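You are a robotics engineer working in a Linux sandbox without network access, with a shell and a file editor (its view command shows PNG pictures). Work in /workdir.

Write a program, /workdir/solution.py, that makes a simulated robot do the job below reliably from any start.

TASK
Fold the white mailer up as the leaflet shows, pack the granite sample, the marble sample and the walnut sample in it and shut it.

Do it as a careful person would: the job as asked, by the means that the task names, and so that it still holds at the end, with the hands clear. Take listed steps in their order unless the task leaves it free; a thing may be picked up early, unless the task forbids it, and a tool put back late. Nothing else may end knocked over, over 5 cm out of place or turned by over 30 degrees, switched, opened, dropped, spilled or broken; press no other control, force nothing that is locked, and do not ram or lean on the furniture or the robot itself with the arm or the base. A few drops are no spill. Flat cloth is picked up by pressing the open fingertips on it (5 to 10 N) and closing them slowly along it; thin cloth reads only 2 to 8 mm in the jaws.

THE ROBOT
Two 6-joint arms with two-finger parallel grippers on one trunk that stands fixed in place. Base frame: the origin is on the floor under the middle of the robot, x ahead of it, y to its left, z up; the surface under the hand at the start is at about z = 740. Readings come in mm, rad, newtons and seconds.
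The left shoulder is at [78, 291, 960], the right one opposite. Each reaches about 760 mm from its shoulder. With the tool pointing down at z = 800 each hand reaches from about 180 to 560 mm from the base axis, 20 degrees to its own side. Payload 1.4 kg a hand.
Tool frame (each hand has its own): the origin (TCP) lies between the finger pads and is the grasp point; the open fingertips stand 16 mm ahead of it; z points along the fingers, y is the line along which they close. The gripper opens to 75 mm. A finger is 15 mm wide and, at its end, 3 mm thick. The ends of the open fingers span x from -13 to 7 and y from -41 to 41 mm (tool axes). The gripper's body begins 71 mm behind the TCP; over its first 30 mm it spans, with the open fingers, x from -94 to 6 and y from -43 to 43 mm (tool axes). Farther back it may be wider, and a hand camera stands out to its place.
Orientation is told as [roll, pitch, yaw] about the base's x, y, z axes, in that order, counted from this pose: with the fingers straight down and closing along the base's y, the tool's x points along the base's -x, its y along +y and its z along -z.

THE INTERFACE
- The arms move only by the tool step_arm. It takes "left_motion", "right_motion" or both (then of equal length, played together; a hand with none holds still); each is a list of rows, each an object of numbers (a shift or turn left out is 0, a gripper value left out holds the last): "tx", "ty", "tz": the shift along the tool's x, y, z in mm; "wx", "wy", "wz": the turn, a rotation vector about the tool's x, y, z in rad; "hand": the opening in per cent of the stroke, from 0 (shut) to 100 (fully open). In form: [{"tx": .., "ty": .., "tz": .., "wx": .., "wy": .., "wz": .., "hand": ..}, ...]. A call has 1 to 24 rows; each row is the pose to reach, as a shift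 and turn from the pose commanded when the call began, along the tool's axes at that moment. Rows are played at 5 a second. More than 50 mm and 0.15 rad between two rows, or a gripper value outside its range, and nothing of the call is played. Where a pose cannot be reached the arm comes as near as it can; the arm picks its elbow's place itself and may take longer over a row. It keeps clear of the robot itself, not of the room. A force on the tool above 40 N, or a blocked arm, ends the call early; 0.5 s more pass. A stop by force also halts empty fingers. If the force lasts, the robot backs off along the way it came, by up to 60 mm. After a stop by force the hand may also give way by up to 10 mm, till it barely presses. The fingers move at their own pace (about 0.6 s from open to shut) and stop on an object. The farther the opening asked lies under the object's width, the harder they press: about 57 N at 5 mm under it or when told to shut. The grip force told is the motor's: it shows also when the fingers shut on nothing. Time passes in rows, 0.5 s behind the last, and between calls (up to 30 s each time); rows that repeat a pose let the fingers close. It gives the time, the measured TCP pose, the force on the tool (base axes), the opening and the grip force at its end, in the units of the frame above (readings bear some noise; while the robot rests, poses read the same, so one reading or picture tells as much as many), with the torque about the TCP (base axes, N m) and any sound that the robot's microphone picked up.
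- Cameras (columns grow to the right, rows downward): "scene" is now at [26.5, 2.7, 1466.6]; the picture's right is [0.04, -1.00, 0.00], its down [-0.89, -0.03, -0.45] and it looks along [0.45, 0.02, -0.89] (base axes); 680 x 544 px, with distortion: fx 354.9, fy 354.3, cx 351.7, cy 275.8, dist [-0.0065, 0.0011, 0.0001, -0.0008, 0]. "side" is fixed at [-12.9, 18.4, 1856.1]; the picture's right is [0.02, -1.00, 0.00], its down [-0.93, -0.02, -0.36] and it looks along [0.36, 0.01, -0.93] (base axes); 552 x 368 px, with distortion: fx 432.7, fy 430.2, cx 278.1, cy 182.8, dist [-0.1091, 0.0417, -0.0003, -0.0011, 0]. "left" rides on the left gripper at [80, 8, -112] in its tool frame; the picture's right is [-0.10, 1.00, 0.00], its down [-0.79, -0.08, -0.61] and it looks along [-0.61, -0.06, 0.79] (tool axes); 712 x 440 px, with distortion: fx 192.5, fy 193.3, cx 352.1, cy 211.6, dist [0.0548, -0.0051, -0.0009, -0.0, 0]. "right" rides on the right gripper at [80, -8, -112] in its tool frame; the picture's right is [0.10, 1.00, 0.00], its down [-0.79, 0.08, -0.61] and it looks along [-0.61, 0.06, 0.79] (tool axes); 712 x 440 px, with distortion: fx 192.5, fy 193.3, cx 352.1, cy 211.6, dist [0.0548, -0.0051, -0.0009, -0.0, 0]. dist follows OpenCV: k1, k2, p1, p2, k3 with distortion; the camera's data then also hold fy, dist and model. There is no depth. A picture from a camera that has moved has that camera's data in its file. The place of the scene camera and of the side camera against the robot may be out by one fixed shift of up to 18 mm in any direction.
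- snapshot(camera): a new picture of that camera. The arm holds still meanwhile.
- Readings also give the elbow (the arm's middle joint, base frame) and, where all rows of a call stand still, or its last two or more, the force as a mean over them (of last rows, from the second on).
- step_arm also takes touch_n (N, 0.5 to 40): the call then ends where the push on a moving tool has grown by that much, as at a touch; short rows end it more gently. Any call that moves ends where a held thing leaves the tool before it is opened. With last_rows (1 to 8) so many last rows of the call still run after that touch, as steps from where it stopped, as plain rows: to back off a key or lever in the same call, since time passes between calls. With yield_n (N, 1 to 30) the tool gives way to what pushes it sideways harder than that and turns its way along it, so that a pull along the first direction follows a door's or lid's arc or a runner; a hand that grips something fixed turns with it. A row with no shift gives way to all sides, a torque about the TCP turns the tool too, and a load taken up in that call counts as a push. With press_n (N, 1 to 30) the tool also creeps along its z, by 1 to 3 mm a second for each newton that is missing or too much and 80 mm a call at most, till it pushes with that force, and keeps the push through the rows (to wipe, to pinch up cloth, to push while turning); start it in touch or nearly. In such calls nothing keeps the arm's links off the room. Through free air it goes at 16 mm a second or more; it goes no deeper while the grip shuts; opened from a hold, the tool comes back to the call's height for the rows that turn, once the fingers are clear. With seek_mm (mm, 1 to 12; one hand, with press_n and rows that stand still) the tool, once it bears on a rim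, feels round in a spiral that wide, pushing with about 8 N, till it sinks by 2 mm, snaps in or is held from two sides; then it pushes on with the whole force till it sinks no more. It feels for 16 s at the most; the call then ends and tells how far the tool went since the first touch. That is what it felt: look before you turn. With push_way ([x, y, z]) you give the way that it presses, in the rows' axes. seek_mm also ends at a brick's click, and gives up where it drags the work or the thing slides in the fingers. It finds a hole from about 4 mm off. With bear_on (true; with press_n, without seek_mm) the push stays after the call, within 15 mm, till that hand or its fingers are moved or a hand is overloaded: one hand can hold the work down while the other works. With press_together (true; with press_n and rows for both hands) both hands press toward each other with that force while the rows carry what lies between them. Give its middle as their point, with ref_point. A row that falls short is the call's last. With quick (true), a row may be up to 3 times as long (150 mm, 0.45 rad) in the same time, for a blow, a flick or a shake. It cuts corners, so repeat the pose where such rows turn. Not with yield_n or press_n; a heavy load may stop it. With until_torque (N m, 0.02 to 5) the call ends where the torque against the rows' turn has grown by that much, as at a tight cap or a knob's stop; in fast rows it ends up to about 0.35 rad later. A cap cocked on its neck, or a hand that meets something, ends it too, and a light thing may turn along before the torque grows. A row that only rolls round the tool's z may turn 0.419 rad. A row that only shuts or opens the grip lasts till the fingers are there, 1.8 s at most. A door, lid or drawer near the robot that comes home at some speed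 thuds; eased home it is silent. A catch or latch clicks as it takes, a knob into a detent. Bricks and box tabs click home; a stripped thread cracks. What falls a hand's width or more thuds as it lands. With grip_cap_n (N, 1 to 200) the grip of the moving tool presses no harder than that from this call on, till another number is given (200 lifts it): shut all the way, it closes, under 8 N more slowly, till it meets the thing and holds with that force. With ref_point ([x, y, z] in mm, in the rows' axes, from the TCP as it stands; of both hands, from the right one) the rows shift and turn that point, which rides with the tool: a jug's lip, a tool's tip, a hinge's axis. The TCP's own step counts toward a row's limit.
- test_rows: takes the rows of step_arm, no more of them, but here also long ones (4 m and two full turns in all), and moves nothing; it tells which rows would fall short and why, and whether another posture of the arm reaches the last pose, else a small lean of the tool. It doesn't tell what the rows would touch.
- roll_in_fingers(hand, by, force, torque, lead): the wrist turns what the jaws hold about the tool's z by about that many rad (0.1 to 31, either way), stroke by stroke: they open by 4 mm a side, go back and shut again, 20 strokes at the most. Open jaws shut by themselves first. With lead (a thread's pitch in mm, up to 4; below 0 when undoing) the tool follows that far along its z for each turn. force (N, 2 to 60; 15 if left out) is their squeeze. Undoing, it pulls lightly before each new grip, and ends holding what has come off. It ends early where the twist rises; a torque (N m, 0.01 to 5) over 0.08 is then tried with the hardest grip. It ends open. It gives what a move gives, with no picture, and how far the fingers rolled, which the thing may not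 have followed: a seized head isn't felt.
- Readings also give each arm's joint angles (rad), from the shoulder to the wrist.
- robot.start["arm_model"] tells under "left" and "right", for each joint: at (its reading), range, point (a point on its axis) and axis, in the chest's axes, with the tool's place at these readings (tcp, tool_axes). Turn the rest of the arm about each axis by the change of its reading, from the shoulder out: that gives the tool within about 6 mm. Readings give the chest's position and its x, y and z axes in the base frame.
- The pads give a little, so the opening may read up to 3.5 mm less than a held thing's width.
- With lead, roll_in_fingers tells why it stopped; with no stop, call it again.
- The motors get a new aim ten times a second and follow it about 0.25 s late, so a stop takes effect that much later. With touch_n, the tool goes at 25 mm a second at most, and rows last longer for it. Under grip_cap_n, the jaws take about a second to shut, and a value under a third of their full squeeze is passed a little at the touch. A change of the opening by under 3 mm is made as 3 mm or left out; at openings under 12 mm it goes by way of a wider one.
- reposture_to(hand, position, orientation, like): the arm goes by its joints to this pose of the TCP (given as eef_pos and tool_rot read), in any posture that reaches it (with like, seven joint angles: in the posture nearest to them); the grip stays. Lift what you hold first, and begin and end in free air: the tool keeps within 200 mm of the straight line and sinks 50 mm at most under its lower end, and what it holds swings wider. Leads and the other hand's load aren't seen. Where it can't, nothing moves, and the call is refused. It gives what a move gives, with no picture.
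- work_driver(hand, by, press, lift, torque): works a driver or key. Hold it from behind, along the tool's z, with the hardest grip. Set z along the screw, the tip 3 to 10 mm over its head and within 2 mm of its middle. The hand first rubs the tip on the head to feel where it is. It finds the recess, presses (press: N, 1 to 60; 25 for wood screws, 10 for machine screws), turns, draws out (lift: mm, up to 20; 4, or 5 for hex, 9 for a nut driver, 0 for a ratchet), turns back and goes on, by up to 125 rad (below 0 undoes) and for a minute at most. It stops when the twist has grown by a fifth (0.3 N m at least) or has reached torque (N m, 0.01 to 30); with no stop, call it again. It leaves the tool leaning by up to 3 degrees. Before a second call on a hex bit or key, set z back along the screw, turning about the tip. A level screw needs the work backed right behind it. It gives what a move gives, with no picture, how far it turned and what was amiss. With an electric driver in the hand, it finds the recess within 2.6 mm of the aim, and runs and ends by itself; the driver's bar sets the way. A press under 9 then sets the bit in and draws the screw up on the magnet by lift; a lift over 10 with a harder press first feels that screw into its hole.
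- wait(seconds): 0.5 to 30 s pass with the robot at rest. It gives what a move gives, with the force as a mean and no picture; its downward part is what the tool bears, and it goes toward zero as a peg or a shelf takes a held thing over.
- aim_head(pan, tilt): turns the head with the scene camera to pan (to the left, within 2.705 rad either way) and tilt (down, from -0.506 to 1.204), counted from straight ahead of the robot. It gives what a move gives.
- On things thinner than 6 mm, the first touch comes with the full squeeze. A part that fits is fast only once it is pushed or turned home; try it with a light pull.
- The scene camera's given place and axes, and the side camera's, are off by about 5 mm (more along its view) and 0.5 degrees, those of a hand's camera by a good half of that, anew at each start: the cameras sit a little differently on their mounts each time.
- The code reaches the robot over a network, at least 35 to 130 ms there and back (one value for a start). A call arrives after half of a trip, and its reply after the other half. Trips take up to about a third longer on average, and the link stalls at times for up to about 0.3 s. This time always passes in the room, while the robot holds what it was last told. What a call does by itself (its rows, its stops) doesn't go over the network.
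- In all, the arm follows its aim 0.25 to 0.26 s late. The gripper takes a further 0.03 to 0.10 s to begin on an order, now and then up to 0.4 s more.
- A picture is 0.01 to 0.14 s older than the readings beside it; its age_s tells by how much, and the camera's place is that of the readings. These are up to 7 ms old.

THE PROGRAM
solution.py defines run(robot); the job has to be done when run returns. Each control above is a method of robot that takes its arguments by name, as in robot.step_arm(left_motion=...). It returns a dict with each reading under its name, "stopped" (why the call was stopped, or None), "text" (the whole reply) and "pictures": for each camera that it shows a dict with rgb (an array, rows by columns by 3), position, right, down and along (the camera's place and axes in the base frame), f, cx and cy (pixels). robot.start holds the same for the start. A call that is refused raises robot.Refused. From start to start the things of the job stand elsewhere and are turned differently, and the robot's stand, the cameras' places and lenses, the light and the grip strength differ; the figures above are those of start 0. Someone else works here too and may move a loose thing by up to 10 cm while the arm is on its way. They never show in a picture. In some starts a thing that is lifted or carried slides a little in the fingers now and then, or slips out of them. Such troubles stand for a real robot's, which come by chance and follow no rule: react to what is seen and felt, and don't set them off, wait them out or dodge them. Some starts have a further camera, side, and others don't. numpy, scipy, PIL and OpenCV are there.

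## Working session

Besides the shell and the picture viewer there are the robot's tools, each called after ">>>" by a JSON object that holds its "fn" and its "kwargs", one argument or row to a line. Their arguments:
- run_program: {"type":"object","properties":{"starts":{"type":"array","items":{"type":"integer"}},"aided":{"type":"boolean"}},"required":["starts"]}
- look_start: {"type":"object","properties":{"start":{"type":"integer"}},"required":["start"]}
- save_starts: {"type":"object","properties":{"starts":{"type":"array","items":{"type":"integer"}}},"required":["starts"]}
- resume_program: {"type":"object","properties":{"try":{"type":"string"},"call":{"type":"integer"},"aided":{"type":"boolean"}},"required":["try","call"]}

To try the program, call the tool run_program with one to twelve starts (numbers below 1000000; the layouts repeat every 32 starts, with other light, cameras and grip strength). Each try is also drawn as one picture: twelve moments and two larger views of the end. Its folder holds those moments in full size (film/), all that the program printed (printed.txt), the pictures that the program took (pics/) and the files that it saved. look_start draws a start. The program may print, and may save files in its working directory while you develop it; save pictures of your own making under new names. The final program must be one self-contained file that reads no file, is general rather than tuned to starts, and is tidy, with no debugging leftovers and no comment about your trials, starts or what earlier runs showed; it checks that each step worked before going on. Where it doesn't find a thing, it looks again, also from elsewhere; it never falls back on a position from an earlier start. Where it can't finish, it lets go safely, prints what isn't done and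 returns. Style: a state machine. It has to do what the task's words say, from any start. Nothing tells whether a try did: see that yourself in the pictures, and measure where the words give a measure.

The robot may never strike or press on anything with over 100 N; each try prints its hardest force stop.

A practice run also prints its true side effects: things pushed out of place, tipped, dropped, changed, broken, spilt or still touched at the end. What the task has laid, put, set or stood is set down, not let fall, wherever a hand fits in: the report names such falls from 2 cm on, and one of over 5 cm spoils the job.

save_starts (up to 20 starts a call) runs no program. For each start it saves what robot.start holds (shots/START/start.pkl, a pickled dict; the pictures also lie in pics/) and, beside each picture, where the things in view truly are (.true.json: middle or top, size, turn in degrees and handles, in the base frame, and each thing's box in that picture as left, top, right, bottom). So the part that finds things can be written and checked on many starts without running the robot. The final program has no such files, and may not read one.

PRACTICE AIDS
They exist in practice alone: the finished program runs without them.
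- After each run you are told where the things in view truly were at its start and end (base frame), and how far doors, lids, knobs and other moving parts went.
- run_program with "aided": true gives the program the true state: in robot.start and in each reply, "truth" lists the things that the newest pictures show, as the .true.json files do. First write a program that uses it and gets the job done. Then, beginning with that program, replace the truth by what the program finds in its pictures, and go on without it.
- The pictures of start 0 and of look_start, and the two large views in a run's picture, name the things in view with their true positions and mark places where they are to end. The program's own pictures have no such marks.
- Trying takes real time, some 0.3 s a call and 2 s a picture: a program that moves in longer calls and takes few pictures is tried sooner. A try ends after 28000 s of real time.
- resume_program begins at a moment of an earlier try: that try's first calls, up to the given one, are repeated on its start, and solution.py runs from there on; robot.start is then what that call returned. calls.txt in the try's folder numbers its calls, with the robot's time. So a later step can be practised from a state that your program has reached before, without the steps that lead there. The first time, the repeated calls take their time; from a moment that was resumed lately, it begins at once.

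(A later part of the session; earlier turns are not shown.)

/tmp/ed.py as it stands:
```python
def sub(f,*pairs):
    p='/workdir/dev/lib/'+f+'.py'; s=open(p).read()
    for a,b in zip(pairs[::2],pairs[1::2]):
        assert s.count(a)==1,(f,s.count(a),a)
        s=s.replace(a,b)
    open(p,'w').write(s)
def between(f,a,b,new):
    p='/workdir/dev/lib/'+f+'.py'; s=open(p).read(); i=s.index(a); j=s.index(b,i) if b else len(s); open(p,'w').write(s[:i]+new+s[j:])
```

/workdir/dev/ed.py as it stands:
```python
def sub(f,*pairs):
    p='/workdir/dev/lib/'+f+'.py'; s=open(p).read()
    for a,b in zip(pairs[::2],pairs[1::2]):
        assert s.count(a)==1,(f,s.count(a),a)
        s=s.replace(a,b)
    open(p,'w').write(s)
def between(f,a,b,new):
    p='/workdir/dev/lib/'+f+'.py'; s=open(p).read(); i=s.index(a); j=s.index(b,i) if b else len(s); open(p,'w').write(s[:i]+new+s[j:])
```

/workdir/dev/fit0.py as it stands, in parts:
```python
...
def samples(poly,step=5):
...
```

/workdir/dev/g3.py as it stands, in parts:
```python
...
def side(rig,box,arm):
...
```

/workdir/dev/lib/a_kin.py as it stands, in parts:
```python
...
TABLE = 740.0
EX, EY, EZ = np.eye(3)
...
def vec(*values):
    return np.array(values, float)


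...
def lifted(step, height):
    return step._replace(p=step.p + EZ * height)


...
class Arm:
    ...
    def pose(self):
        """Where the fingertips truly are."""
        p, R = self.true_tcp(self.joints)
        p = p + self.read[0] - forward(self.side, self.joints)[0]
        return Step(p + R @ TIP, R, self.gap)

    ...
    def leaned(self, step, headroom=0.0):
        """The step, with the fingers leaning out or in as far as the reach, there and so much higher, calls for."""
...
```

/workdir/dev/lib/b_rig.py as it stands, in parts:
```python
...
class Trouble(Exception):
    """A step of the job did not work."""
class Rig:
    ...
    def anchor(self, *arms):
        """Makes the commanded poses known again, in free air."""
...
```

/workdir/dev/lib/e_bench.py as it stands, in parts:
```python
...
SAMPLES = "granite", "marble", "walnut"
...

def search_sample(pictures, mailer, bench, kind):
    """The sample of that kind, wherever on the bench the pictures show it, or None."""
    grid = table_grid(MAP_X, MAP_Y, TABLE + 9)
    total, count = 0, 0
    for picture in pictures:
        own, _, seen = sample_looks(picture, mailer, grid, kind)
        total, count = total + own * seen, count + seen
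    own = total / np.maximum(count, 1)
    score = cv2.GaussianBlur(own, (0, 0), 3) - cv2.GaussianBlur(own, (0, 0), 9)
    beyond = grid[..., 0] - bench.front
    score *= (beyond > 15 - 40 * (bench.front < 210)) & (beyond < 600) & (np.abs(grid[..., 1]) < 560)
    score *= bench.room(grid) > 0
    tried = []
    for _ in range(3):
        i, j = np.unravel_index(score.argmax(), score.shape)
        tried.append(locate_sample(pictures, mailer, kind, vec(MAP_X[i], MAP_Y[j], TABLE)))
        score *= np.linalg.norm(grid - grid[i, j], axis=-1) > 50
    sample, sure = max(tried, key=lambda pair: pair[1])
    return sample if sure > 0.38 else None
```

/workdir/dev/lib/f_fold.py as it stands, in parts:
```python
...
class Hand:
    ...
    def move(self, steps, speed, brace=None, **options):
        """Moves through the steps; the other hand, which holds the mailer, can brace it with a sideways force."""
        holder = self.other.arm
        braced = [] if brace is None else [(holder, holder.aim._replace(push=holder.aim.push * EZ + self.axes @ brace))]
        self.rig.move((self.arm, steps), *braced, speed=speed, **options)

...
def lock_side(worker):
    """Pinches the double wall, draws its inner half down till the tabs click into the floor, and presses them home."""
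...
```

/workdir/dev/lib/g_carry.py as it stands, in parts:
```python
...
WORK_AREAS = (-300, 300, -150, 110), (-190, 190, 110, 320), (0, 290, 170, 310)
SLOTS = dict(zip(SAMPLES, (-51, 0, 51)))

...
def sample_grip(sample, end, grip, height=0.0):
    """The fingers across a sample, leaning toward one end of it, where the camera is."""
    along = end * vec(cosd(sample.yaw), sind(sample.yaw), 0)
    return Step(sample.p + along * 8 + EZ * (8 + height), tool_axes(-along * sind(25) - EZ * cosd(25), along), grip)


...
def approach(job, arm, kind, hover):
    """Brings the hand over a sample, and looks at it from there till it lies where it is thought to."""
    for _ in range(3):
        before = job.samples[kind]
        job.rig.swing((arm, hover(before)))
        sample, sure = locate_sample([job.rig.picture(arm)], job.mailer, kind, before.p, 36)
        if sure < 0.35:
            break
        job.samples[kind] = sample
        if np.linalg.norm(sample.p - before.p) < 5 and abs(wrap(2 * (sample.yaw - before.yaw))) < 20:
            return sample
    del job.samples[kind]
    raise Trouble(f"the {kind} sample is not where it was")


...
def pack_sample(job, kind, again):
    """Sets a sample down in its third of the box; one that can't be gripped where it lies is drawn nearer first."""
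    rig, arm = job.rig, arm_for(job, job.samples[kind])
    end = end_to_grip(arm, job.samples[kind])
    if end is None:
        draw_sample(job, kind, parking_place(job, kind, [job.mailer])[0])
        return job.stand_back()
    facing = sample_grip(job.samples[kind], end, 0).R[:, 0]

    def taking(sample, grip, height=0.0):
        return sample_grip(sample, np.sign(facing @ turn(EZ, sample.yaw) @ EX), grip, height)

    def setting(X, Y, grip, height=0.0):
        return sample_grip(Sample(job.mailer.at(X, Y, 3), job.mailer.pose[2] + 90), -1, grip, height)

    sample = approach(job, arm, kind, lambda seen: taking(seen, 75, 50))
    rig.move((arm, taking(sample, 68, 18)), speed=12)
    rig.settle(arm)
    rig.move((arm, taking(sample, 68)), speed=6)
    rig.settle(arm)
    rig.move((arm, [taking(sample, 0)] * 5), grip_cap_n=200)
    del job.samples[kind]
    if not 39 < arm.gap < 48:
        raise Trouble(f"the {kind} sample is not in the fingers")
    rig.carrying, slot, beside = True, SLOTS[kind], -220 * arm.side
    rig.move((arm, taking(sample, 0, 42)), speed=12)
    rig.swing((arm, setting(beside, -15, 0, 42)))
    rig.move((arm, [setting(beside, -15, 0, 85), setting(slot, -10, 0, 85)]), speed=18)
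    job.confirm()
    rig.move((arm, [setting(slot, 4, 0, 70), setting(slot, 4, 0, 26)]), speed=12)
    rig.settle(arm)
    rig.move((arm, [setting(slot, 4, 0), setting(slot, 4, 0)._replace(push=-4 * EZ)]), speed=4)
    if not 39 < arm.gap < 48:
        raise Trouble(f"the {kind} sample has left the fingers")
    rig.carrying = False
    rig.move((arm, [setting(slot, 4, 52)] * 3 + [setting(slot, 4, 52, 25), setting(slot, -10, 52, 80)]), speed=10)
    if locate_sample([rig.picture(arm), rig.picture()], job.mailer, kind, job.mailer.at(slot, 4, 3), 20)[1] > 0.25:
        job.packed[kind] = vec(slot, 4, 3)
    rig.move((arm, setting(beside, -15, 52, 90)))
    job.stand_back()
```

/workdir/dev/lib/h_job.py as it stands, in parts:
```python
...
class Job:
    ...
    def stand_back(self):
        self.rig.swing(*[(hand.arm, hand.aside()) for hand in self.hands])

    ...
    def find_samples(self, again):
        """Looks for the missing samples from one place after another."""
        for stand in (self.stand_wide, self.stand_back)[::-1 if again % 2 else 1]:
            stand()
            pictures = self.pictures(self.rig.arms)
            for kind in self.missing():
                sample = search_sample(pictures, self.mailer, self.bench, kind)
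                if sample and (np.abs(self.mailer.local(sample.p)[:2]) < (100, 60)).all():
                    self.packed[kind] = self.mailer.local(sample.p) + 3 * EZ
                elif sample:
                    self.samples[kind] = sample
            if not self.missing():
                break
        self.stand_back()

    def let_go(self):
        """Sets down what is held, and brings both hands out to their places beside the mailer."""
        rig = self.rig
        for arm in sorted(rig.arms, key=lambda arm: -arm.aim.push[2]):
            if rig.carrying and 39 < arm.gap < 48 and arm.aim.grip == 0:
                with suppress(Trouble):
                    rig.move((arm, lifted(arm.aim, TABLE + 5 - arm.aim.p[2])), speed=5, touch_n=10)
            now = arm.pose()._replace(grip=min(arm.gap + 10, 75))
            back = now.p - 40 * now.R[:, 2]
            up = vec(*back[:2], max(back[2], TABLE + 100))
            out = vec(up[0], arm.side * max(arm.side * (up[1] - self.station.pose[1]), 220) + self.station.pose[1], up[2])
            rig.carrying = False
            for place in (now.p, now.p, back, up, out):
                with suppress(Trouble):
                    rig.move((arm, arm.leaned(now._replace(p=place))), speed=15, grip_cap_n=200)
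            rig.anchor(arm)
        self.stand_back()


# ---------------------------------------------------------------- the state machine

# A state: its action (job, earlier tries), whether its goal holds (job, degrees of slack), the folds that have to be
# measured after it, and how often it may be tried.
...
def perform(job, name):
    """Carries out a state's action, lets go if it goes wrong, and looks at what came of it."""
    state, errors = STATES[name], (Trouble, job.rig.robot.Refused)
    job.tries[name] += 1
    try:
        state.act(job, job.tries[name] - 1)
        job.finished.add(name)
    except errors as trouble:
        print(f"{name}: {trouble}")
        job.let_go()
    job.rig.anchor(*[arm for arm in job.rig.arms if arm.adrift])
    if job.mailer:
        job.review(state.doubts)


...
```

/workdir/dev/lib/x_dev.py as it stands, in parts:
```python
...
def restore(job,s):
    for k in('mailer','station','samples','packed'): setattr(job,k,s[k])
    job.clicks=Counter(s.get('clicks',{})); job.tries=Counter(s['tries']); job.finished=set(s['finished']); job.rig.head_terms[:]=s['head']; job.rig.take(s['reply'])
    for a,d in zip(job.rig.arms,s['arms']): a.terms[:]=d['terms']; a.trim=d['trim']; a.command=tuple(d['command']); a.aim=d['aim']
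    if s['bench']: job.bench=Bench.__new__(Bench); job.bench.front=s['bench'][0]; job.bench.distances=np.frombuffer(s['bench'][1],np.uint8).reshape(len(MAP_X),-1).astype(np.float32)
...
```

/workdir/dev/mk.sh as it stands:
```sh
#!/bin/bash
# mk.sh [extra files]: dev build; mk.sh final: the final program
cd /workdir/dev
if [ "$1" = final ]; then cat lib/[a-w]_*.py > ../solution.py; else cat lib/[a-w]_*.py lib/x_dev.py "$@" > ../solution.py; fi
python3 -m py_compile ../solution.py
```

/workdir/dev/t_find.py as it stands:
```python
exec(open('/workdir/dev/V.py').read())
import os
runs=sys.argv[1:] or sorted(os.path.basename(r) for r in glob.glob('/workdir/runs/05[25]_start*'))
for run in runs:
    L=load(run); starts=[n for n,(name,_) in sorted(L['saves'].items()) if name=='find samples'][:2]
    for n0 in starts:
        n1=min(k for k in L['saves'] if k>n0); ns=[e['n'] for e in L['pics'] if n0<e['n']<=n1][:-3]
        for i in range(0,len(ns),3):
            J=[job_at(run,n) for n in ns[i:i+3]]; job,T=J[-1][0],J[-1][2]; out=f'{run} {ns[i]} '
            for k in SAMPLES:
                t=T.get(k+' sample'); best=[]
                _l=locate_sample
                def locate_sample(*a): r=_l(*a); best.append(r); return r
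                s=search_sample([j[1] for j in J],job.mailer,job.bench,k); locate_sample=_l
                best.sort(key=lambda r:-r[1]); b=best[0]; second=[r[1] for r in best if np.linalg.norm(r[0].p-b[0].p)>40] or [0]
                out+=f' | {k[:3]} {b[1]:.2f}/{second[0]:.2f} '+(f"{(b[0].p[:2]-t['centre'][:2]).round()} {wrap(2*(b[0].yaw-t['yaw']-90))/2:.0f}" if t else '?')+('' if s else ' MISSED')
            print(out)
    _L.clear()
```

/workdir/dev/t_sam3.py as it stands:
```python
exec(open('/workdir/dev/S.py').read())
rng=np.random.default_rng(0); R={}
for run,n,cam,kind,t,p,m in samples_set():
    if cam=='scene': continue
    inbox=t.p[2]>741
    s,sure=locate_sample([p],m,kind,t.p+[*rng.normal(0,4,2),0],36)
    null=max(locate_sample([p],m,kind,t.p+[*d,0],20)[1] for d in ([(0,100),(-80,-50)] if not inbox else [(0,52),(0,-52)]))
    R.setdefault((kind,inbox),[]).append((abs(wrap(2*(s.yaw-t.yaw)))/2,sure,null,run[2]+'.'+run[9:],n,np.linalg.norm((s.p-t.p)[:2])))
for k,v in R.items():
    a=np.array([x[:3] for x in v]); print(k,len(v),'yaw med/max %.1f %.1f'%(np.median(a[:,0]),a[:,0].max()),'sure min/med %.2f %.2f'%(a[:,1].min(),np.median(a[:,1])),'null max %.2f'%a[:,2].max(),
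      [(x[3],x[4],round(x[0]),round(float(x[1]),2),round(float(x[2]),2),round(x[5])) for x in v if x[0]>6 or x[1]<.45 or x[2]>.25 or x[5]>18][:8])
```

```bash
cd /workdir/dev; cat > /tmp/e.py <<'E'
exec(open('/workdir/dev/ed.py').read())
sub('e_bench','def search_sample(pictures, mailer, bench, kind):','def search_sample(pictures, mailer, bench, kind, slack):',
'return sample if sure > 0.38 else None','return sample if sure + slack > (0.56 if kind == "granite" else 0.42) else None')
sub('h_job','search_sample(pictures, self.mailer, self.bench, kind)','search_sample(pictures, self.mailer, self.bench, kind, min(0.015 * again, 0.1))')
sub('g_carry','''    for _ in range(3):
        before = job.samples[kind]''','''    for look in range(4):
        before = job.samples[kind]''',
'if np.linalg.norm(sample.p - before.p) < 5 and','if look and np.linalg.norm(sample.p - before.p) < 5 and')
E
python3 /tmp/e.py; sed -i 's/job.bench,k)/job.bench,k,0)/' t_find.py; cat lib/f_fold.py
```

```text
# ---------------------------------------------------------------- a hand at the mailer

# Ways for a hand's camera to face, in the hand's axes.
OUTWARD, FORWARD = (1, 0, 0), (0, -1, 0)
HOLDING = -0.36, 0.3, -1


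class Hand:
    """An arm's steps and moves in the mailer's axes, with X counted toward the arm's own side."""

    def __init__(self, job, arm):
        self.job, self.rig, self.arm, self.end = job, job.rig, arm, arm.name + " "

    @property
    def axes(self):
        return self.job.mailer.axes * [-self.arm.side, 1, 1]

    @property
    def other(self):
        return self.job.left if self is self.job.right else self.job.right

    @property
    def place(self):
        return (self.arm.pose().p - self.job.mailer.origin) @ self.axes

    def step(self, place, pointing, camera, grip=0.0, push=(0, 0, 0), mailer=None):
        mailer = mailer or self.job.mailer
        axes = mailer.axes * [-self.arm.side, 1, 1]
        turned = tool_axes(axes @ pointing, axes @ camera)
        return self.arm.leaned(Step(mailer.origin + axes @ place, turned, grip, axes @ push))

    def move(self, steps, speed, brace=None, **options):
        """Moves through the steps; the other hand, which holds the mailer, can brace it with a sideways force."""
        holder = self.other.arm
        braced = [] if brace is None else [(holder, holder.aim._replace(push=holder.aim.push * EZ + self.axes @ brace))]
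        self.rig.move((self.arm, steps), *braced, speed=speed, **options)

    def swing(self, steps):
        self.rig.swing((self.arm, steps))

    def settle(self, tolerance=0.8):
        self.rig.settle(self.arm, tolerance=tolerance)

    def aside(self):
        """The step beside the mailer from which the hand's camera sees all of it."""
        return self.step((235, -50, 130), (-0.3, 0.15, -1), (1, -0.7, 0), mailer=self.job.station)

    def pin(self, place, pointing, camera, force):
        """Holds the mailer down with the shut fingertips."""
        turned = tool_axes(pointing, camera)
        touch = vec(*place) + EZ * max(abs(turned[2, 0]) * 6, abs(turned[2, 1]) * 2)
        over = vec(place[0], place[1] - 20 * (pointing[1] > 0.25), max(80, place[2] + 50))
        round_lid = [self.step((170, -85, 115), pointing, (1, -0.3, 0)), self.step((30, -55, 95), pointing, camera)]
        self.swing(round_lid * (pointing is HOLDING) + [self.step(over, pointing, camera)])
        self.job.confirm()
        self.move(self.step(touch + 6 * EZ, pointing, camera), 18)
        self.settle(1.5)
        self.move([self.step(touch - 2 * EZ, pointing, camera, push=-EZ * share * force) for share in (0, 1)], 4)
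        self.job.confirm(self.other.arm)

    def ease(self, force):
        self.move(self.arm.aim._replace(push=-force * EZ), 4)

    def unpin(self, shift):
        free = self.arm.aim._replace(push=np.zeros(3))
        away = self.arm.leaned(free._replace(p=free.p + self.axes @ shift))
        self.move([free, free._replace(p=free.p + 8 * EZ), away], 15)

    def hold(self, place, force):
        """Holds the mailer down inside its walls, clear of the upright lid."""
        self.pin(place, HOLDING, OUTWARD, force)

    def leave(self):
        self.unpin((10, -30, 85))
        self.move(self.step((170, -85, 115), HOLDING, (1, -0.3, 0)), 25)
        self.swing(self.aside())


class Flap:
    """A flap that swings up from the bench, with the pad of one open finger at its free edge."""

    def __init__(self, hand, crease, outward, camera, pointing=None):
        self.hand, self.crease, self.outward, self.camera = hand, vec(*crease, 0), vec(*outward, 0), camera
        self.pointing = -0.19 * self.outward - EZ if pointing is None else pointing
        closing = tool_axes(self.pointing, camera)[:, 1]
        self.offset = -14 * closing * np.sign(closing @ self.outward)

    def step(self, radius, angle, rise=0.0, inward=0.0, lift=0.0, behind=0.0):
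        """The pad at a radius and angle from the crease, pushing toward the crease and round it."""
        along, normal = self.outward * cosd(angle) + EZ * sind(angle), EZ * cosd(angle) - self.outward * sind(angle)
        place = self.crease + along * radius - normal * behind + EZ * rise + self.offset
        return self.hand.step(place, self.pointing, self.camera, 28, normal * lift - along * inward)

    def pad(self):
        return self.hand.place - self.offset - self.crease

    def angle(self):
        return math.degrees(math.atan2(self.pad()[2], self.pad() @ self.outward))

    def engage(self, radius, force, rise=0.0):
        """Slides the pad along the bench against the edge and pushes on it. Gives the height of the bench."""
        hand, outside, first = self.hand, radius + 6, 7 if force > 10 else force
        hand.swing(self.step(outside, 0, 60))
        hand.move(self.step(outside, 0, 8 + rise), 15)
        hand.settle()
        hand.move([self.step(outside, 0, rise), self.step(outside, 0, rise, lift=-7)], 3)
        height = self.pad()[2]
        lead = [self.step(outside, 0, height, first / 2, -4 - 0.6 * first)]
        for push in sorted({first, force}):
            hand.move(lead + [self.step(radius - 4, 0, height, push, -4 - 0.9 * push)], 3,
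                      brace=self.outward * 0.6 * push)
            hand.move([self.step(radius - 4, 0, height, push, -push * share) for share in (0.9, 0.6, 0.3, 0)], 3)
            lead = []
        return height

    def scoop(self, radius, force, lift, top, curl=0.0):
        """Raises the edge by the pad's friction, far enough for it to stay off the bench. False if it slipped."""
        height = self.engage(radius, force)
        self.hand.move([self.step(radius - 4 - curl * (angle / top) ** 2.5, angle, height, force,
                                  lift * min(1, angle / 18)) for angle in np.linspace(0, top, 7)], 3)
        self.hand.rig.wait(4)
        held = np.linalg.norm(self.pad()) > radius - curl - 25
        down = [self.step(radius - 2, 0.6 * top, 0, 0.6 * force, lift / 2), self.step(radius + 3, top / 2),
                self.step(radius + 15, top / 2)]
        self.hand.move((down if held else []) + [self.step(radius + 15, top / 2, 50)], 10, brace=np.zeros(3))
        return held


# ---------------------------------------------------------------- folding the tray

# Folded card springs back by some 40 per cent, so each crease is first bent well past its place.

EAR_WANTED = 83


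def flatten(hand, step, angle, goal):
    """Presses a wall on, harder each time, till it lies at the goal angle, and keeps it there."""
    aim, force = goal - 3, 7
    for _ in range(6):
        hand.move(step(aim, force), 6)
        missing = goal - angle()
        if missing < 1.2:
            break
        aim, force = min(aim + 0.55 * missing, goal + 10), min(force + 0.6 * missing, 20)
    hand.rig.wait(7)


def fold_front_wall(job, again):
    worker, holder = job.right, job.left
    holder.pin((10, 18, 3), (-0.6, -0.1, -1), (0.7, -1, 0), 22)
    if job.fold("front") < 4:
        if not Flap(worker, (33, -61.5), (0, -1), OUTWARD, (0.03, 0.19, -1)).scoop(63.2, 13 + min(again, 3), 4, 24):
            raise Trouble("the front wall slipped off the finger")
        job.expect({"front": 7})
        job.confirm(worker.arm)
    flap, start = Flap(worker, (80, -61.5), (0, -1), OUTWARD, (-0.3, 0.25, -1)), job.fold("front")
    if start < 18:
        height = flap.engage(62, 7, 2)
        worker.move([flap.step(59, angle, height, 7, min(5, angle / 3)) for angle in (0, 5, 10, 15, 22, 30)], 4)
    else:
        worker.swing(flap.step(76, start - 10, 40))
        worker.move([flap.step(76, start - 10, 2), flap.step(55, start - 6, 2)], 8)
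    worker.move([flap.step(radius, angle, 2, inward, lift, behind) for radius, angle, inward, lift, behind
                 in ((58, 45, 5, 5, 0), (56, 60, 2, 4.5, 0), (53, 75, 0, 4, 2), (50, 90, 0, 4, 2))
                 if angle > min(start, 89)], 6)

    def over(angle, force):
        return flap.step(50, angle, 2, 0, force, 2)

    worker.move([over(angle, 4) for angle in (105, 120, 135, 145)], 6, brace=-EY)
    flatten(worker, over, flap.angle, 155 + 3 * min(again, 2))
    worker.move([over(angle, 0) for angle in (145, 120, 100, 84)] + [flap.step(70, 84), flap.step(100, 84)], 12)
    job.expect({"front": 92, "left front ear": -30, "right front ear": -30})
    worker.swing(worker.aside())
    holder.unpin((20, 0, 90))
    holder.swing(holder.aside())


def wing_grip(hand, reach, fold, grip, back=0.0, lift=0.0):
    """The fingers astride the right wing, which stands at that fold while the back wall stands at its own."""
    raised, crease, outward = turn(EX, back), vec(0, 61.5, 1.5), vec(cosd(fold), 0, sind(fold))
    twist = 0.36 * back
    place = raised @ (vec(97, 198, 1.5) + outward * reach - crease) + crease
    return hand.step(place, raised @ (-outward * cosd(twist) + EY * (0.05 - sind(twist))),
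                     raised @ (outward * sind(twist) - EY * cosd(twist)), grip, raised @ EZ * lift)


def raise_wing(job):
    """Bends the right wing up from the bench and brings the open fingers round it."""
    worker = job.right

    def spatula(X, Z, push=(0, 0, 0)):
        place = vec(X, 198, Z) + 20 * vec(-sind(26), 0, cosd(26))
        return worker.step(place, (-cosd(26), 0.05, -sind(26)), FORWARD, 40, push)

    if job.fold("right wing") > 25:
        worker.swing(wing_grip(worker, 105, 36, 34))
        worker.move(wing_grip(worker, 44, 36, 34), 10)
        return
    for force in (8, 10):
        if job.fold("right wing") < 7:
            Flap(worker, (97, 195), (1, 0), FORWARD).scoop(55, force, 3, 42)
            job.look([doubt("right wing", 0, 35)], [worker.arm])
    if job.fold("right wing") < 5:
        raise Trouble("the wing slipped off the finger")
    worker.swing(spatula(175, 50))
    worker.move(spatula(165, 9), 12)
    worker.settle()
    worker.move([spatula(162, 3, (0, 0, -1.5)), spatula(140, 3, (-1, 0, -1.5))], 5)
    worker.move([spatula(97 + 43 * cosd(angle), 3 + 43 * sind(angle), 2.5 * vec(-sind(angle), 0, cosd(angle)))
                 for angle in (10, 25, 40, 55, 62)], 6)
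    job.rig.wait(5)
    worker.move(wing_grip(worker, 44, 50, 34), 8)
    job.expect({"right wing": 33})


def lift_lid(job, again):
    """Starts the back wall's fold, with the lid's right wing for a handle."""
    worker, holder = job.right, job.left
    holder.pin((45, 185, 3), (-0.3, 0.3, -1), (1, -0.7, 0), 20)
    raise_wing(job)
    worker.move([wing_grip(worker, 44, 32, 24), wing_grip(worker, 24, 32, 16)], 7)
    holder.unpin((0, -45, 70))
    holder.pin((10, -12, 3), (-0.5, 0.05, -1), OUTWARD, 20)
    worker.move([wing_grip(worker, 24, 32, 0)] * 3, 25, grip_cap_n=6 + 3 * min(again, 2))
    worker.move([wing_grip(worker, 24, 32 - back / 6, 0, back, min(3, back / 5)) for back in (7, 15, 30)], 6)
    worker.move([wing_grip(worker, 24, 32 - back / 6, 0, back, 2) for back in (45, 60, 75, 88)], 9)
    job.rig.wait(4)
    worker.move([wing_grip(worker, 24, 17, 0, back) for back in (75, 60, 50)] + [wing_grip(worker, 24, 17, 30, 50)] * 2
                + [wing_grip(worker, 85, 17, 30, 50)], 14, grip_cap_n=200)
    job.expect({"back": 47, "right wing": 28})
    holder.unpin((60, 0, 90))
    job.rig.swing((holder.arm, holder.aside()), (worker.arm, worker.aside()))


def fold_back_wall(job, again):
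    """Pushes the lid over from behind, then slides down to the back wall and presses that."""
    worker, holder, level, steep = job.right, job.left, (-1, 0.15, -0.62), (-0.6, 0, -1)

    def behind(X, radius, angle, force=0.0, gap=8, pointing=level):
        along, normal = vec(0, cosd(angle), sind(angle)), vec(0, -sind(angle), cosd(angle))
        return worker.step(vec(X, 61.5, 1.5) + along * radius - normal * gap, pointing, FORWARD, 0, normal * force)

    def angle_now():
        _, Y, Z = worker.place - (0, 61.5, 1.5)
        return math.degrees(math.atan2(Z, Y) + math.asin(6 / math.hypot(Y, Z)))

    holder.pin((166, -25, 3), (-0.7, 0, -1), FORWARD, 24)
    start = max(min(job.fold("back") - 21, 60), 10)
    worker.swing(behind(190, 160, start))
    worker.move(behind(80, 160, start), 25)
    worker.move([behind(80, 162, angle, 1.6 * np.clip((angle - 40) / 50, 0, 1))
                 for angle in (27, 42, 60, 75, 90, 105, 120) if angle > start], 10)
    worker.move([behind(78, 130, 130, 1.8, 8, (-0.8, 0.05, -0.8)), behind(75, 85, 132, 2.8, 7, steep),
                 behind(72, 50, 135, 4, 7, steep), behind(72, 50, 145, 4, 6, steep)], 8)
    flatten(worker, lambda angle, force: behind(72, 50, angle, force, 6, steep), angle_now, 155 + 3 * min(again, 2))
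    worker.move([behind(72, 50, 145, 0, 7, steep), behind(72, 50, 132, 0, 7, steep), behind(75, 85, 130, 0, 8, steep),
                 behind(78, 130, 128, 0, 8, (-0.8, 0.05, -0.8))]
                + [behind(80, 162, angle) for angle in (120, 100, 85, 75)] + [behind(200, 150, 75)], 14)
    job.expect({"back": 91, "left back ear": -25, "right back ear": -25})
    worker.swing(worker.aside())
    holder.unpin((40, 0, 100))
    holder.swing(holder.aside())


def ear_pose(yaw):
    return vec(-cosd(yaw), sind(yaw), -1.1), vec(-sind(yaw), -cosd(yaw), 0)


def start_front_ear(hand):
    """Swings a front ear part way, straddled and pushed low down, so that its wall stays where it is."""
    def straddle(angle, grip, gap=0.0, force=0.0, Z=14):
        along, normal = vec(cosd(angle), sind(angle), 0), vec(-sind(angle), cosd(angle), 0)
        roll = min(angle, angle / 2)
        turned = tool_axes(-0.35 * along + (0.16 + (angle - roll) / 150) * normal - EZ, (cosd(roll), sind(roll), 0))
        closing = turned[:, 1] * np.sign(turned[:, 1] @ normal)
        place = vec(105, -61.5, Z) + along * 46 - normal * (1.5 + gap + 6 * sind(angle - roll)) + closing * grip / 2
        return hand.step(place, turned[:, 2], turned[:, 0], grip, normal * force)

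    hand.swing(straddle(-22, 64, 31, Z=85))
    hand.move(straddle(-22, 64, 31), 15)
    hand.move([straddle(-18, 40, 10), straddle(-8, 30, 0, 1.5)]
              + [straddle(angle, 30, 0, 2.5) for angle in (10, 25, 40, 55)], 8)
    hand.rig.wait(3)
    hand.move([straddle(40, 30, 6), straddle(28, 36, 16), straddle(28, 36, 16, Z=80)], 14)


def fold_ear(hand, wall, peak):
    way = -1 if wall == "front" else 1

    def behind(angle, gap=0.0, force=0.0, reach=44, rise=0):
        up, inward = vec(0, way * cosd(88), sind(88)), vec(0, -way * sind(88), cosd(88))
        along, normal = EX * cosd(angle) + inward * sind(angle), inward * cosd(angle) - EX * sind(angle)
        pose = ear_pose(np.interp(angle, [0, 60, 150], [-15, 5, 28] if wall == "front" else [-5, 8, 38]))
        gap += 1.5 + np.abs(normal @ tool_axes(*pose)) @ [6, 2, 0]
        place = vec(105, way * 61.5, 1.5 + rise) + up * 15 + along * reach - normal * gap
        return hand.step(place, *pose, 0, normal * force)

    if wall == "front":
        if hand.job.fold(hand.end + "front ear") < 20:
            start_front_ear(hand)
        hand.swing(behind(0, 18, reach=80, rise=50))
        hand.move([behind(0, 18, reach=72), behind(0, 16, reach=46)], 15)
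        hand.move([behind(angle, 0, 2) for angle in (15, 30, 45, 60)], 8)
    else:
        hand.swing(hand.step((165, 122, 85), *ear_pose(-10)))
        hand.move(hand.step((126, 122, 16), *ear_pose(-10)), 15)
        hand.move([hand.step(place, *ear_pose(-10)) for place in ((136, 104, 16), (146, 84, 16))]
                  + [behind(angle, 0, 2.5 * min(1, (angle + 20) / 30)) for angle in (0, 15, 30, 45, 60)], 8)
    hand.move([behind(angle, 0, 2) for angle in (75, 90, 105, 120, 132, 143, peak)], 8)
    hand.rig.wait(6)
    hand.move([behind(angle) for angle in (140, 125, 105, 88)] + [behind(75, 10), behind(70, 45, rise=40)], 14)
    hand.job.expect({f"{hand.end}{wall} ear": 90, wall: 82})


def fold_ears(worker, again):
    job, holder = worker.job, worker.other
    holder.hold((30, -12, 3), 22)
    for wall in ("front", "back"):
        if job.fold(f"{worker.end}{wall} ear") < EAR_WANTED:
            fold_ear(worker, wall, 155 + 4 * min(again, 2))
    worker.swing(worker.aside())
    holder.leave()


def square_walls(job, again):
    """Pushes the front and back walls upright, where folding the ears has left them leaning out."""
    worker, holder, extra = job.right, job.left, 2 * min(again, 2)
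    holder.hold((30, -12, 3), 22)
    pose = (-0.7, 0.2, -1), (1, -0.7, 0)
    worker.swing(worker.step((95, -105, 100), *pose))
    worker.move([worker.step((85, -105, 42), *pose), worker.step((85, -64 + extra, 42), *pose, 0, (0, 2.5, 0))], 10)
    job.rig.wait(2)
    worker.move([worker.step(place, *pose) for place in ((85, -100, 42), (190, -100, 110))], 15)
    pose = (-1, 0.15, -0.62), FORWARD
    worker.swing(worker.step((220, 40, 150), *pose))
    worker.move([worker.step((X, 150, 150), *pose) for X in (200, 80)], 25)
    worker.move(worker.step((80, 62 - 2 * extra, 150), *pose), 12)
    job.rig.wait(2)
    worker.move([worker.step((X, 120, 150), *pose) for X in (80, 200)], 15)
    job.expect({"front": 91, "back": 90})
    worker.swing(worker.aside())
    holder.leave()


def side_folds(end, angle):
    return {end + part: angle for part in ("outer", "top", "inner")}


def locked_folds(end):
    return side_folds(end, 90) | {end + "front ear": 90, end + "back ear": 90}


def side_done(job, end):
    """Both tabs were heard to click home; or the wall has been pressed home three times and is seen to stay."""
    standing = all(job.fold(name) > 70 for name in side_folds(end, 90))
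    return job.clicks[end] > 1 or job.tries[end + "side"] > 2 and standing


def side_step(hand, X, Z, pitch, grip=0.0, push=(0, 0, 0)):
    """The upper fingertip at a place by the side wall, with the fingers pointing in and down by the pitch."""
    place = vec(X, -12, Z) - vec(-sind(pitch), 0, cosd(pitch)) * grip / 2
    return hand.step(place, (-cosd(pitch), 0.5 * sind(pitch) ** 2, -sind(pitch)), FORWARD, grip, push)


def rolling(hand, angle, pitch, grip, force):
    """The upper fingertip on the side wall's inner half, which has come over by that angle."""
    top = min(angle - 10, 88)
    return side_step(hand, 108.3 - 6.7 * sind(top) - 47 * sind(angle) + 3 * cosd(angle),
                     64.5 + 6.7 * cosd(top) + 47 * cosd(angle) + 3 * sind(angle), pitch, grip,
                     -force * vec(cosd(angle), 0, sind(angle)))


def raise_flat_side(worker):
    """Lifts a side wall's strip by its far end and sweeps it up and over the ears."""
    job = worker.job

    def raising(angle, pitch=35, grip=0):
        return side_step(worker, 108.3 + 108 * cosd(angle) + 2 * sind(angle), 1.5 + 108 * sind(angle) - 2 * cosd(angle),
                         pitch, grip, 1.5 * vec(-sind(angle), 0, cosd(angle)))

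    for force in (5, 6.5):
        if job.fold(worker.end + "top") < 9:
            Flap(worker, (108.3, -10), (1, 0), FORWARD).scoop(133, force, 1.2, 38, 15)
            job.look([doubt(worker.end + "top", 0, 45)], [worker.arm])
    if job.fold(worker.end + "top") < 7:
        raise Trouble("the side wall slipped off the finger")
    worker.swing(side_step(worker, 265, 60, 35))
    worker.move([side_step(worker, X, 6, 35) for X in (255, 226)], 10)
    worker.move([raising(10), raising(20), raising(35), raising(50, 38, 20), raising(65, 48, 50), raising(80, 60, 75),
                 raising(95, 72, 75), raising(108, 84, 75)], 9)
    worker.move([rolling(worker, 55, 88, 75, 3)] + [rolling(worker, angle, 90, 75, 3) for angle in (70, 85, 100)]
                + [rolling(worker, 115, 90, 72, 2.5)], 6)


def raise_curled_side(worker):
    """Stands up a side wall that has sprung back: the lower finger pushes it, the upper one reaches over it."""
    def pushing(X, Z, pitch=45, grip=75, force=0.0):
        return side_step(worker, X - grip * sind(pitch), Z + grip * cosd(pitch), pitch, grip, (-force, 0, 0))

    worker.swing(pushing(215, 60))
    worker.move([pushing(195, 22), pushing(150, 22)], 12)
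    worker.move([pushing(128, 36, force=2), pushing(113, 50, force=3), pushing(112, 52, 70, 70, 2),
                 rolling(worker, 115, 90, 56, 2.5)], 6)


def lock_side(worker):
    """Pinches the double wall, draws its inner half down till the tabs click into the floor, and presses them home."""
    def upright(X, Z, grip, outward=0.0, down=0.0):
        return worker.step((X, -12, Z), (0, 0.5, -1), FORWARD, grip, (outward, 0, -down))

    rig, before = worker.rig, worker.rig.clicks
    worker.move([upright(109.8 - grip / 2, Z, grip) for Z, grip in ((22, 34), (12, 36), (10, 36))], 4)
    worker.settle()
    worker.move([upright(109.8 - grip / 2, Z, grip) for Z, grip in ((10.5, 28), (11, 20), (12, 14))], 4)
    for force in (4, 6, 3, 5):
        worker.move([upright(105.3, 13, 5)] * 4, 4, grip_cap_n=30)
        if rig.clicks > before + 1:
            break
        worker.move([upright(105.3, 13, 5, force)] * 2 + [upright(107, 13, 13, force), upright(108, 12, 16, force),
                                                          upright(108, 8, 16, force, force)], 2, grip_cap_n=6)
        worker.move([upright(105.3, 8, 16), upright(105.3, 13, 16)], 3)
    worker.move([upright(105.3, Z, grip) for Z, grip in ((12, 14), (12, 24), (30, 36), (90, 36))]
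                + [upright(105, Z, 0) for Z in (90, 77)], 10, grip_cap_n=200)
    worker.settle()
    worker.move([upright(104.5, Z, 0, 0, force) for Z, force in ((68, 3), (67, 22), (67, 22), (68, 0), (100, 0))], 4)
    return rig.clicks - before


def roll_side(worker, again):
    """Stands a side wall up, rolls its inner half over the ears and locks it."""
    job, holder, end = worker.job, worker.other, worker.end
    holder.hold((50, -15, 3), 22)
    if job.fold(end + "top") + job.fold(end + "inner") < 60:
        raise_flat_side(worker)
    else:
        raise_curled_side(worker)
    worker.move([rolling(worker, 125, 90, 56, 2), rolling(worker, 140, 90, 42, 1), rolling(worker, 155, 90, 31, 0)], 5)
    holder.ease(8)
    job.clicks[end] += lock_side(worker)
    job.expect(locked_folds(end) | {"front": 90, "back": 90})
    worker.swing(worker.aside())
    holder.leave()


def flatten_wing(job, again):
    """Bends the right wing back, out of the right side wall's way."""
    worker, holder = job.right, job.left

    def before(angle, force=0.0, gap=0, reach=38, Z=104):
        along, normal = vec(cosd(angle), -sind(angle), 0), vec(sind(angle), cosd(angle), 0)
        yaw = np.interp(angle, [-45, 40], [35, 60])
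        return worker.step(vec(97, 61.5, Z) + along * reach - normal * (4 + gap), (-cosd(yaw), sind(yaw), -0.75),
                           (cosd(yaw), -sind(yaw), 0), 0, normal * force)

    holder.hold((12, -15, 3), 25)
    worker.swing(before(45, 0, 25, 80, 130))
    worker.move(before(45, 0, 12), 15)
    worker.move([before(30, 1), before(10, 3), before(-10, 4), before(-30, 4), before(-50 - 8 * min(again, 1), 4)], 7)
    job.rig.wait(5)
    worker.move([before(-25), before(0), before(15, 0, 15), before(15, 0, 25, 90, 120)], 14)
    job.expect({"right wing": -3})
    worker.swing(worker.aside())
    holder.leave()


# ---------------------------------------------------------------- folding the lid

def middle_of_load(hand):
    """A place on the packed sample that lies nearest to the middle of the box."""
    places = [place * [-hand.arm.side, 1, 1] for place in hand.job.packed.values()]
    return min(places, key=lambda place: abs(place[0] - 10)) + (4, -20, 18)


def fold_tuck_flap(job, again):
    """Pinches the tuck flap from the side and rolls it over; the lid gives way backward meanwhile."""
    worker, holder, rest = job.right, job.left, job.fold("tuck")

    def astride(fold, lid, grip=0, away=0):
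        along = vec(0, -sind(lid + fold), cosd(lid + fold))
        place = vec(68, 61.5 - 120 * sind(lid), 64.5 + 120 * cosd(lid)) + along * 22 + vec(1, -0.15, -0.1) * away
        return worker.step(place, -EX * cosd(28) - along * sind(28), -along, grip)

    holder.hold(middle_of_load(holder), 25)
    rest, lid = max(rest, 0), np.clip(job.fold("back") + job.fold("lid") - 90, -10, 5)
    worker.swing(astride(rest, lid, 50, 100))
    worker.move(astride(rest, lid, 50), 15)
    worker.move([astride(rest, lid)] * 3, 25, grip_cap_n=200)
    worker.move([astride(fold, -0.27 * fold) for fold in (15, 30, 45, 60, 75, 90, 100, 112 + 5 * min(again, 1))
                 if fold > rest], 8)
    job.rig.wait(5)
    worker.move([astride(90, -20), astride(68, -8)], 12)
    worker.move([astride(64, -4), astride(64, -4, 30), astride(64, -4, 30), astride(64, -4, 30, 100)], 14)
    job.expect({"tuck": 62, "lid": -5})
    worker.swing(worker.aside())
    holder.leave()


def fold_wing(worker, again):
    job, holder = worker.job, worker.other

    def behind(angle, force=0.0, gap=0, reach=36):
        along, normal = vec(cosd(angle), -sind(angle), 0), vec(-sind(angle), -cosd(angle), 0)
        yaw = np.interp(angle, [0, 90, 168], [0, 15, 48])
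        pointing, camera = vec(-cosd(yaw), sind(yaw), -math.tan(math.pi / 6)), vec(-sind(yaw), -cosd(yaw), 0)
        place = vec(97, 61.5, 104) + along * reach - normal * (1.5 + gap + 6 * abs(camera @ normal))
        return worker.step(place, pointing, camera, 0, normal * force)

    holder.hold(middle_of_load(holder), 25)
    worker.swing(behind(0, 0, 34, 110))
    worker.move([behind(0, 0, 26), behind(0, 0, 10)], 15)
    worker.move([behind(0, 2), behind(15, 4.5), behind(30, 5), behind(45, 4)], 6)
    worker.move([behind(angle, 3.5) for angle in (60, 75, 90, 105, 120, 135, 150, 160, 172 + 5 * min(again, 2))], 8)
    job.rig.wait(7)
    worker.move([behind(angle) for angle in (150, 130, 110, 95)] + [behind(90, 0, 60)], 14)
    job.expect({worker.end + "wing": 94, "lid": -9})
    worker.swing(worker.aside())
    holder.leave()


def shut_lid(job, again):
    """Tips the lid forward, takes lid and tuck flap between the fingers and steers the flap behind the front wall."""
    worker, holder = job.right, job.left

    def behind(lid, force=0.0, gap=0, X=40):
        along, normal = vec(0, -sind(lid), cosd(lid)), vec(0, cosd(lid), sind(lid))
        place = vec(X, 61.5, 64.5) + along * 104 + normal * (8 + gap)
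        return worker.step(place, (-1, 0.15, -0.62), FORWARD, 0, -normal * force)

    def astride(lid, tuck, reach=28, away=0, slack=0, effort=1):
        lean, flap = np.interp(lid, [35, 70], [12, 38]), lid + tuck
        crease, along = vec(-10, 61.5 - 120 * sind(lid), 64.5 + 120 * cosd(lid)), vec(0, -sind(flap), cosd(flap))
        flap_normal, lid_normal, closing = (vec(0, cosd(angle), sind(angle)) for angle in (flap, lid, lean))
        pointing = unit(vec(-0.4, sind(lean), -cosd(lean)))
        grip = (reach * sind(tuck) + 1.5 - 1.5 * cosd(tuck)) / cosd(lid - lean)
        place = crease + along * reach + 1.5 * flap_normal + closing * grip / 2 - pointing * away
        push = -effort * (flap_normal * np.clip((tuck - 66) / 7, 0, 6) + 2 * lid_normal)
        return worker.step(place, pointing, OUTWARD, grip + slack, push)

    def on_top(lid, force):
        place = vec(-10, 61.5 - 100 * sind(lid), 67 + 100 * cosd(lid)) - 30 * vec(0, cosd(30), sind(30))
        return worker.step(place, (-0.4, sind(30), -cosd(30)), OUTWARD, 60, -force * EZ)

    holder.pin((105, -15, 66), (-0.65, 0.1, -1), FORWARD, 22)
    if job.fold("lid") < 25:
        start = min(job.fold("back") + job.fold("lid") - 94, -12)
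        worker.swing(behind(start, 0, 15, 200))
        worker.move(behind(start, 0, 15), 25)
        worker.move([behind(0, 1), behind(15, 3), behind(30, 3), behind(45, 2.5), behind(65, 2.5)], 10)
        job.rig.wait(4)
        worker.move([behind(50), behind(30), behind(25, 0, 20)], 14)
        job.expect({"lid": 35})
        worker.move(astride(36, 70, 28, 50, 24, 0), 25)
    else:
        worker.swing([worker.step((150, -60, 200), (-0.4, 0.2, -1), OUTWARD), astride(36, 70, 28, 50, 24, 0)])
    job.confirm(worker.arm)
    worker.move([astride(36, 70, 28, 0, 24, 0), astride(38, 85, 28, 0, 14), astride(42, 100, 28, 0, 6),
                 astride(48, 110), astride(54, 114), astride(60, 114), astride(66, 112), astride(73, 106, 24)], 6)
    worker.move([on_top(76, 2), on_top(82, 4), on_top(90, 8), on_top(90, 16), on_top(90, 16)], 5)
    job.rig.wait(5)
    worker.move([on_top(90, 0), on_top(40, 0)], 8)
    job.expect({"lid": 90, "tuck": 88, "left wing": 91, "right wing": 91})
    worker.swing(worker.aside())
    holder.unpin((20, 0, 50))
    holder.swing(holder.aside())
```

```bash
cd /workdir/dev; cat > /tmp/e.py <<'E'
exec(open('/workdir/dev/ed.py').read())
sub('f_fold','''    return job.clicks[end] > 1 or''','''    return job.clicks[end + "side"] > 1 or''',
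'''    rig, before = worker.rig, worker.rig.clicks
''','',
'if rig.clicks > before + 1:','if worker.rig.clicks > 1:',
'''    return rig.clicks - before
''','',
'    job.clicks[end] += lock_side(worker)\n','    lock_side(worker)\n')
sub('h_job','''    job.tries[name] += 1
    try:''','''    job.tries[name] += 1
    job.rig.clicks = job.clicks[name]
    try:''',
'''        job.let_go()
''','''        job.let_go()
    job.clicks[name] = job.rig.clicks
''')
between('h_job','    def let_go(self):','''

# ---------------------------------------------------------------- the state machine''','''    def withdraw(self, arm):
        """Sets down what a hand holds, draws it back along its fingers, and brings it up and out to its side."""
        rig, middle = self.rig, self.station.pose[1]
        if rig.carrying and 39 < arm.gap < 48 and arm.aim.grip == 0:
            with suppress(Trouble):
                rig.move((arm, lifted(arm.aim, TABLE + 5 - arm.aim.p[2])), speed=5, touch_n=10)
        now = arm.pose()._replace(grip=min(arm.gap + 10, 75))
        back = now.p - 40 * now.R[:, 2]
        up = vec(*back[:2], max(back[2], TABLE + 100))
        out = vec(up[0], middle + arm.side * max(arm.side * (up[1] - middle), 220), up[2])
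        for place in (now.p, now.p, back, up, out):
            with suppress(Trouble):
                rig.move((arm, arm.leaned(now._replace(p=place))), speed=15, grip_cap_n=200)
        rig.anchor(arm)

    def let_go(self):
        """Frees both hands, the one that holds the mailer down last, and stands back."""
        for _ in range(3):
            for arm in sorted(self.rig.arms, key=lambda arm: -arm.aim.push[2]):
                self.withdraw(arm)
            self.rig.carrying = False
            with suppress(Trouble):
                return self.stand_back()
        raise Trouble("the hands are not free")
''')
sub('g_carry','SLOTS = dict(zip(SAMPLES, (-51, 0, 51)))','SLOTS = -51, 0, 51',
'''    rig.carrying, slot, beside = True, SLOTS[kind], -220 * arm.side
''','''    rig.carrying, beside = True, -220 * arm.side
''',
'''    facing = sample_grip(job.samples[kind], end, 0).R[:, 0]
''','''    facing = sample_grip(job.samples[kind], end, 0).R[:, 0]
    slot = max(SLOTS, key=lambda X: min([50] + [abs(X - place[0]) for place in job.packed.values()]))
    feeling = {} if all(place[0] in SLOTS for place in job.packed.values()) else {"touch_n": 14}
''',
'''._replace(push=-4 * EZ)]), speed=4)
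''','''._replace(push=-4 * EZ)]), speed=4, **feeling)
''',
'''    rig.move((arm, [setting(slot, 4, 52)] * 3 + [setting(slot, 4, 52, 25), setting(slot, -10, 52, 80)]), speed=10)
''','''    rig.move((arm, [arm.aim._replace(grip=52, push=np.zeros(3))] * 3
              + [setting(slot, 4, 52, 25), setting(slot, -10, 52, 80)]), speed=10)
''')
sub('x_dev',"job.clicks=Counter(s.get('clicks',{}));","job.clicks=Counter({k+'side'*k.endswith(' '):v for k,v in s.get('clicks',{}).items()});")
E
python3 /tmp/e.py && grep -n "def resync" -A12 lib/a_kin.py; grep -h "TROUBLE" ../runs/05[25]_start*/log.txt | sed 's/.*Trouble: //' | cut -c1-45 | sort | uniq -c | sort -rn | head -20
```

```text
245:    def resync(self):
246-        """Takes the measured pose for the commanded one, as the robot does after a stop; that is only nearly true."""
247-        grip = self.gap if self.aim is None else self.aim.grip
248-        self.command, self.aim, self.trim = self.read, self.pose()._replace(grip=grip), np.zeros(3)
249-        self.adrift = True
     11 the marble sample is not where it was ['pack_
      5 a move ended early: out of reach ['scoop 1059
      4 the side wall slipped off the finger ['roll_s
      3 a move ended early: stopped in row 3 (left ha
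      2 the walnut sample is not where it was ['pack_
      2 a move ended early: stopped in row 5 (right h
      2 a move ended early: stopped in row 5 (left ha
      2 a move ended early: stopped in row 1 (left ha
      1 the walnut sample is not where it was ['draw_
      1 the marble sample is not where it was ['draw_
      1 the left hand can't reach [635. 278. 798.] ['
      1 the granite sample is not where it was ['pack
      1 the granite sample is not in the fingers ['pa
      1 a move ended early: stopped in row 8 (left ha
      1 a move ended early: stopped in row 4 (left ha
      1 a move ended early: stopped in row 10 (right 
      1 a move ended early: stopped in row 1 (right h
```

```bash
cd /workdir/dev; ./mk.sh && python3 -c "import ast;ast.parse(open('/workdir/solution.py').read())" && python3 off.py 382 -10 -90 | tail -5
```

```text
Traceback (most recent call last):
  File "/workdir/dev/off.py", line 95, in <module>
    f,out=run_folds(*map(float,sys.argv[1:4]),len(sys.argv)>4)
          ~~~~~~~~~^^^^^^^^^^^^^^^^^^^^^^^^^^^^^^^^^^^^^^^^^^^
  File "/workdir/dev/off.py", line 86, in run_folds
    f,job=fake_job(x,y,yaw,clear); job.packed={k:vec(SLOTS[k],4,3) for k in SAMPLES}; job.stand_wide(); job.stand_back(); out={'start':f.report()}
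                                                     ~~~~~^^^
TypeError: tuple indices must be integers or slices, not str
```

```bash
cd /workdir/dev; sed -i 's/{k:vec(SLOTS\[k\],4,3) for k in SAMPLES}/{k:vec(x,4,3) for k,x in zip(SAMPLES,SLOTS)}/' off.py; grep -n "SLOTS\[" *.py | head; python3 off.py 382 -10 -90 | tail -20 | cut -c1-200
```

```text
left side : links=24
right side : links=24
rows 2691 calls 265
```

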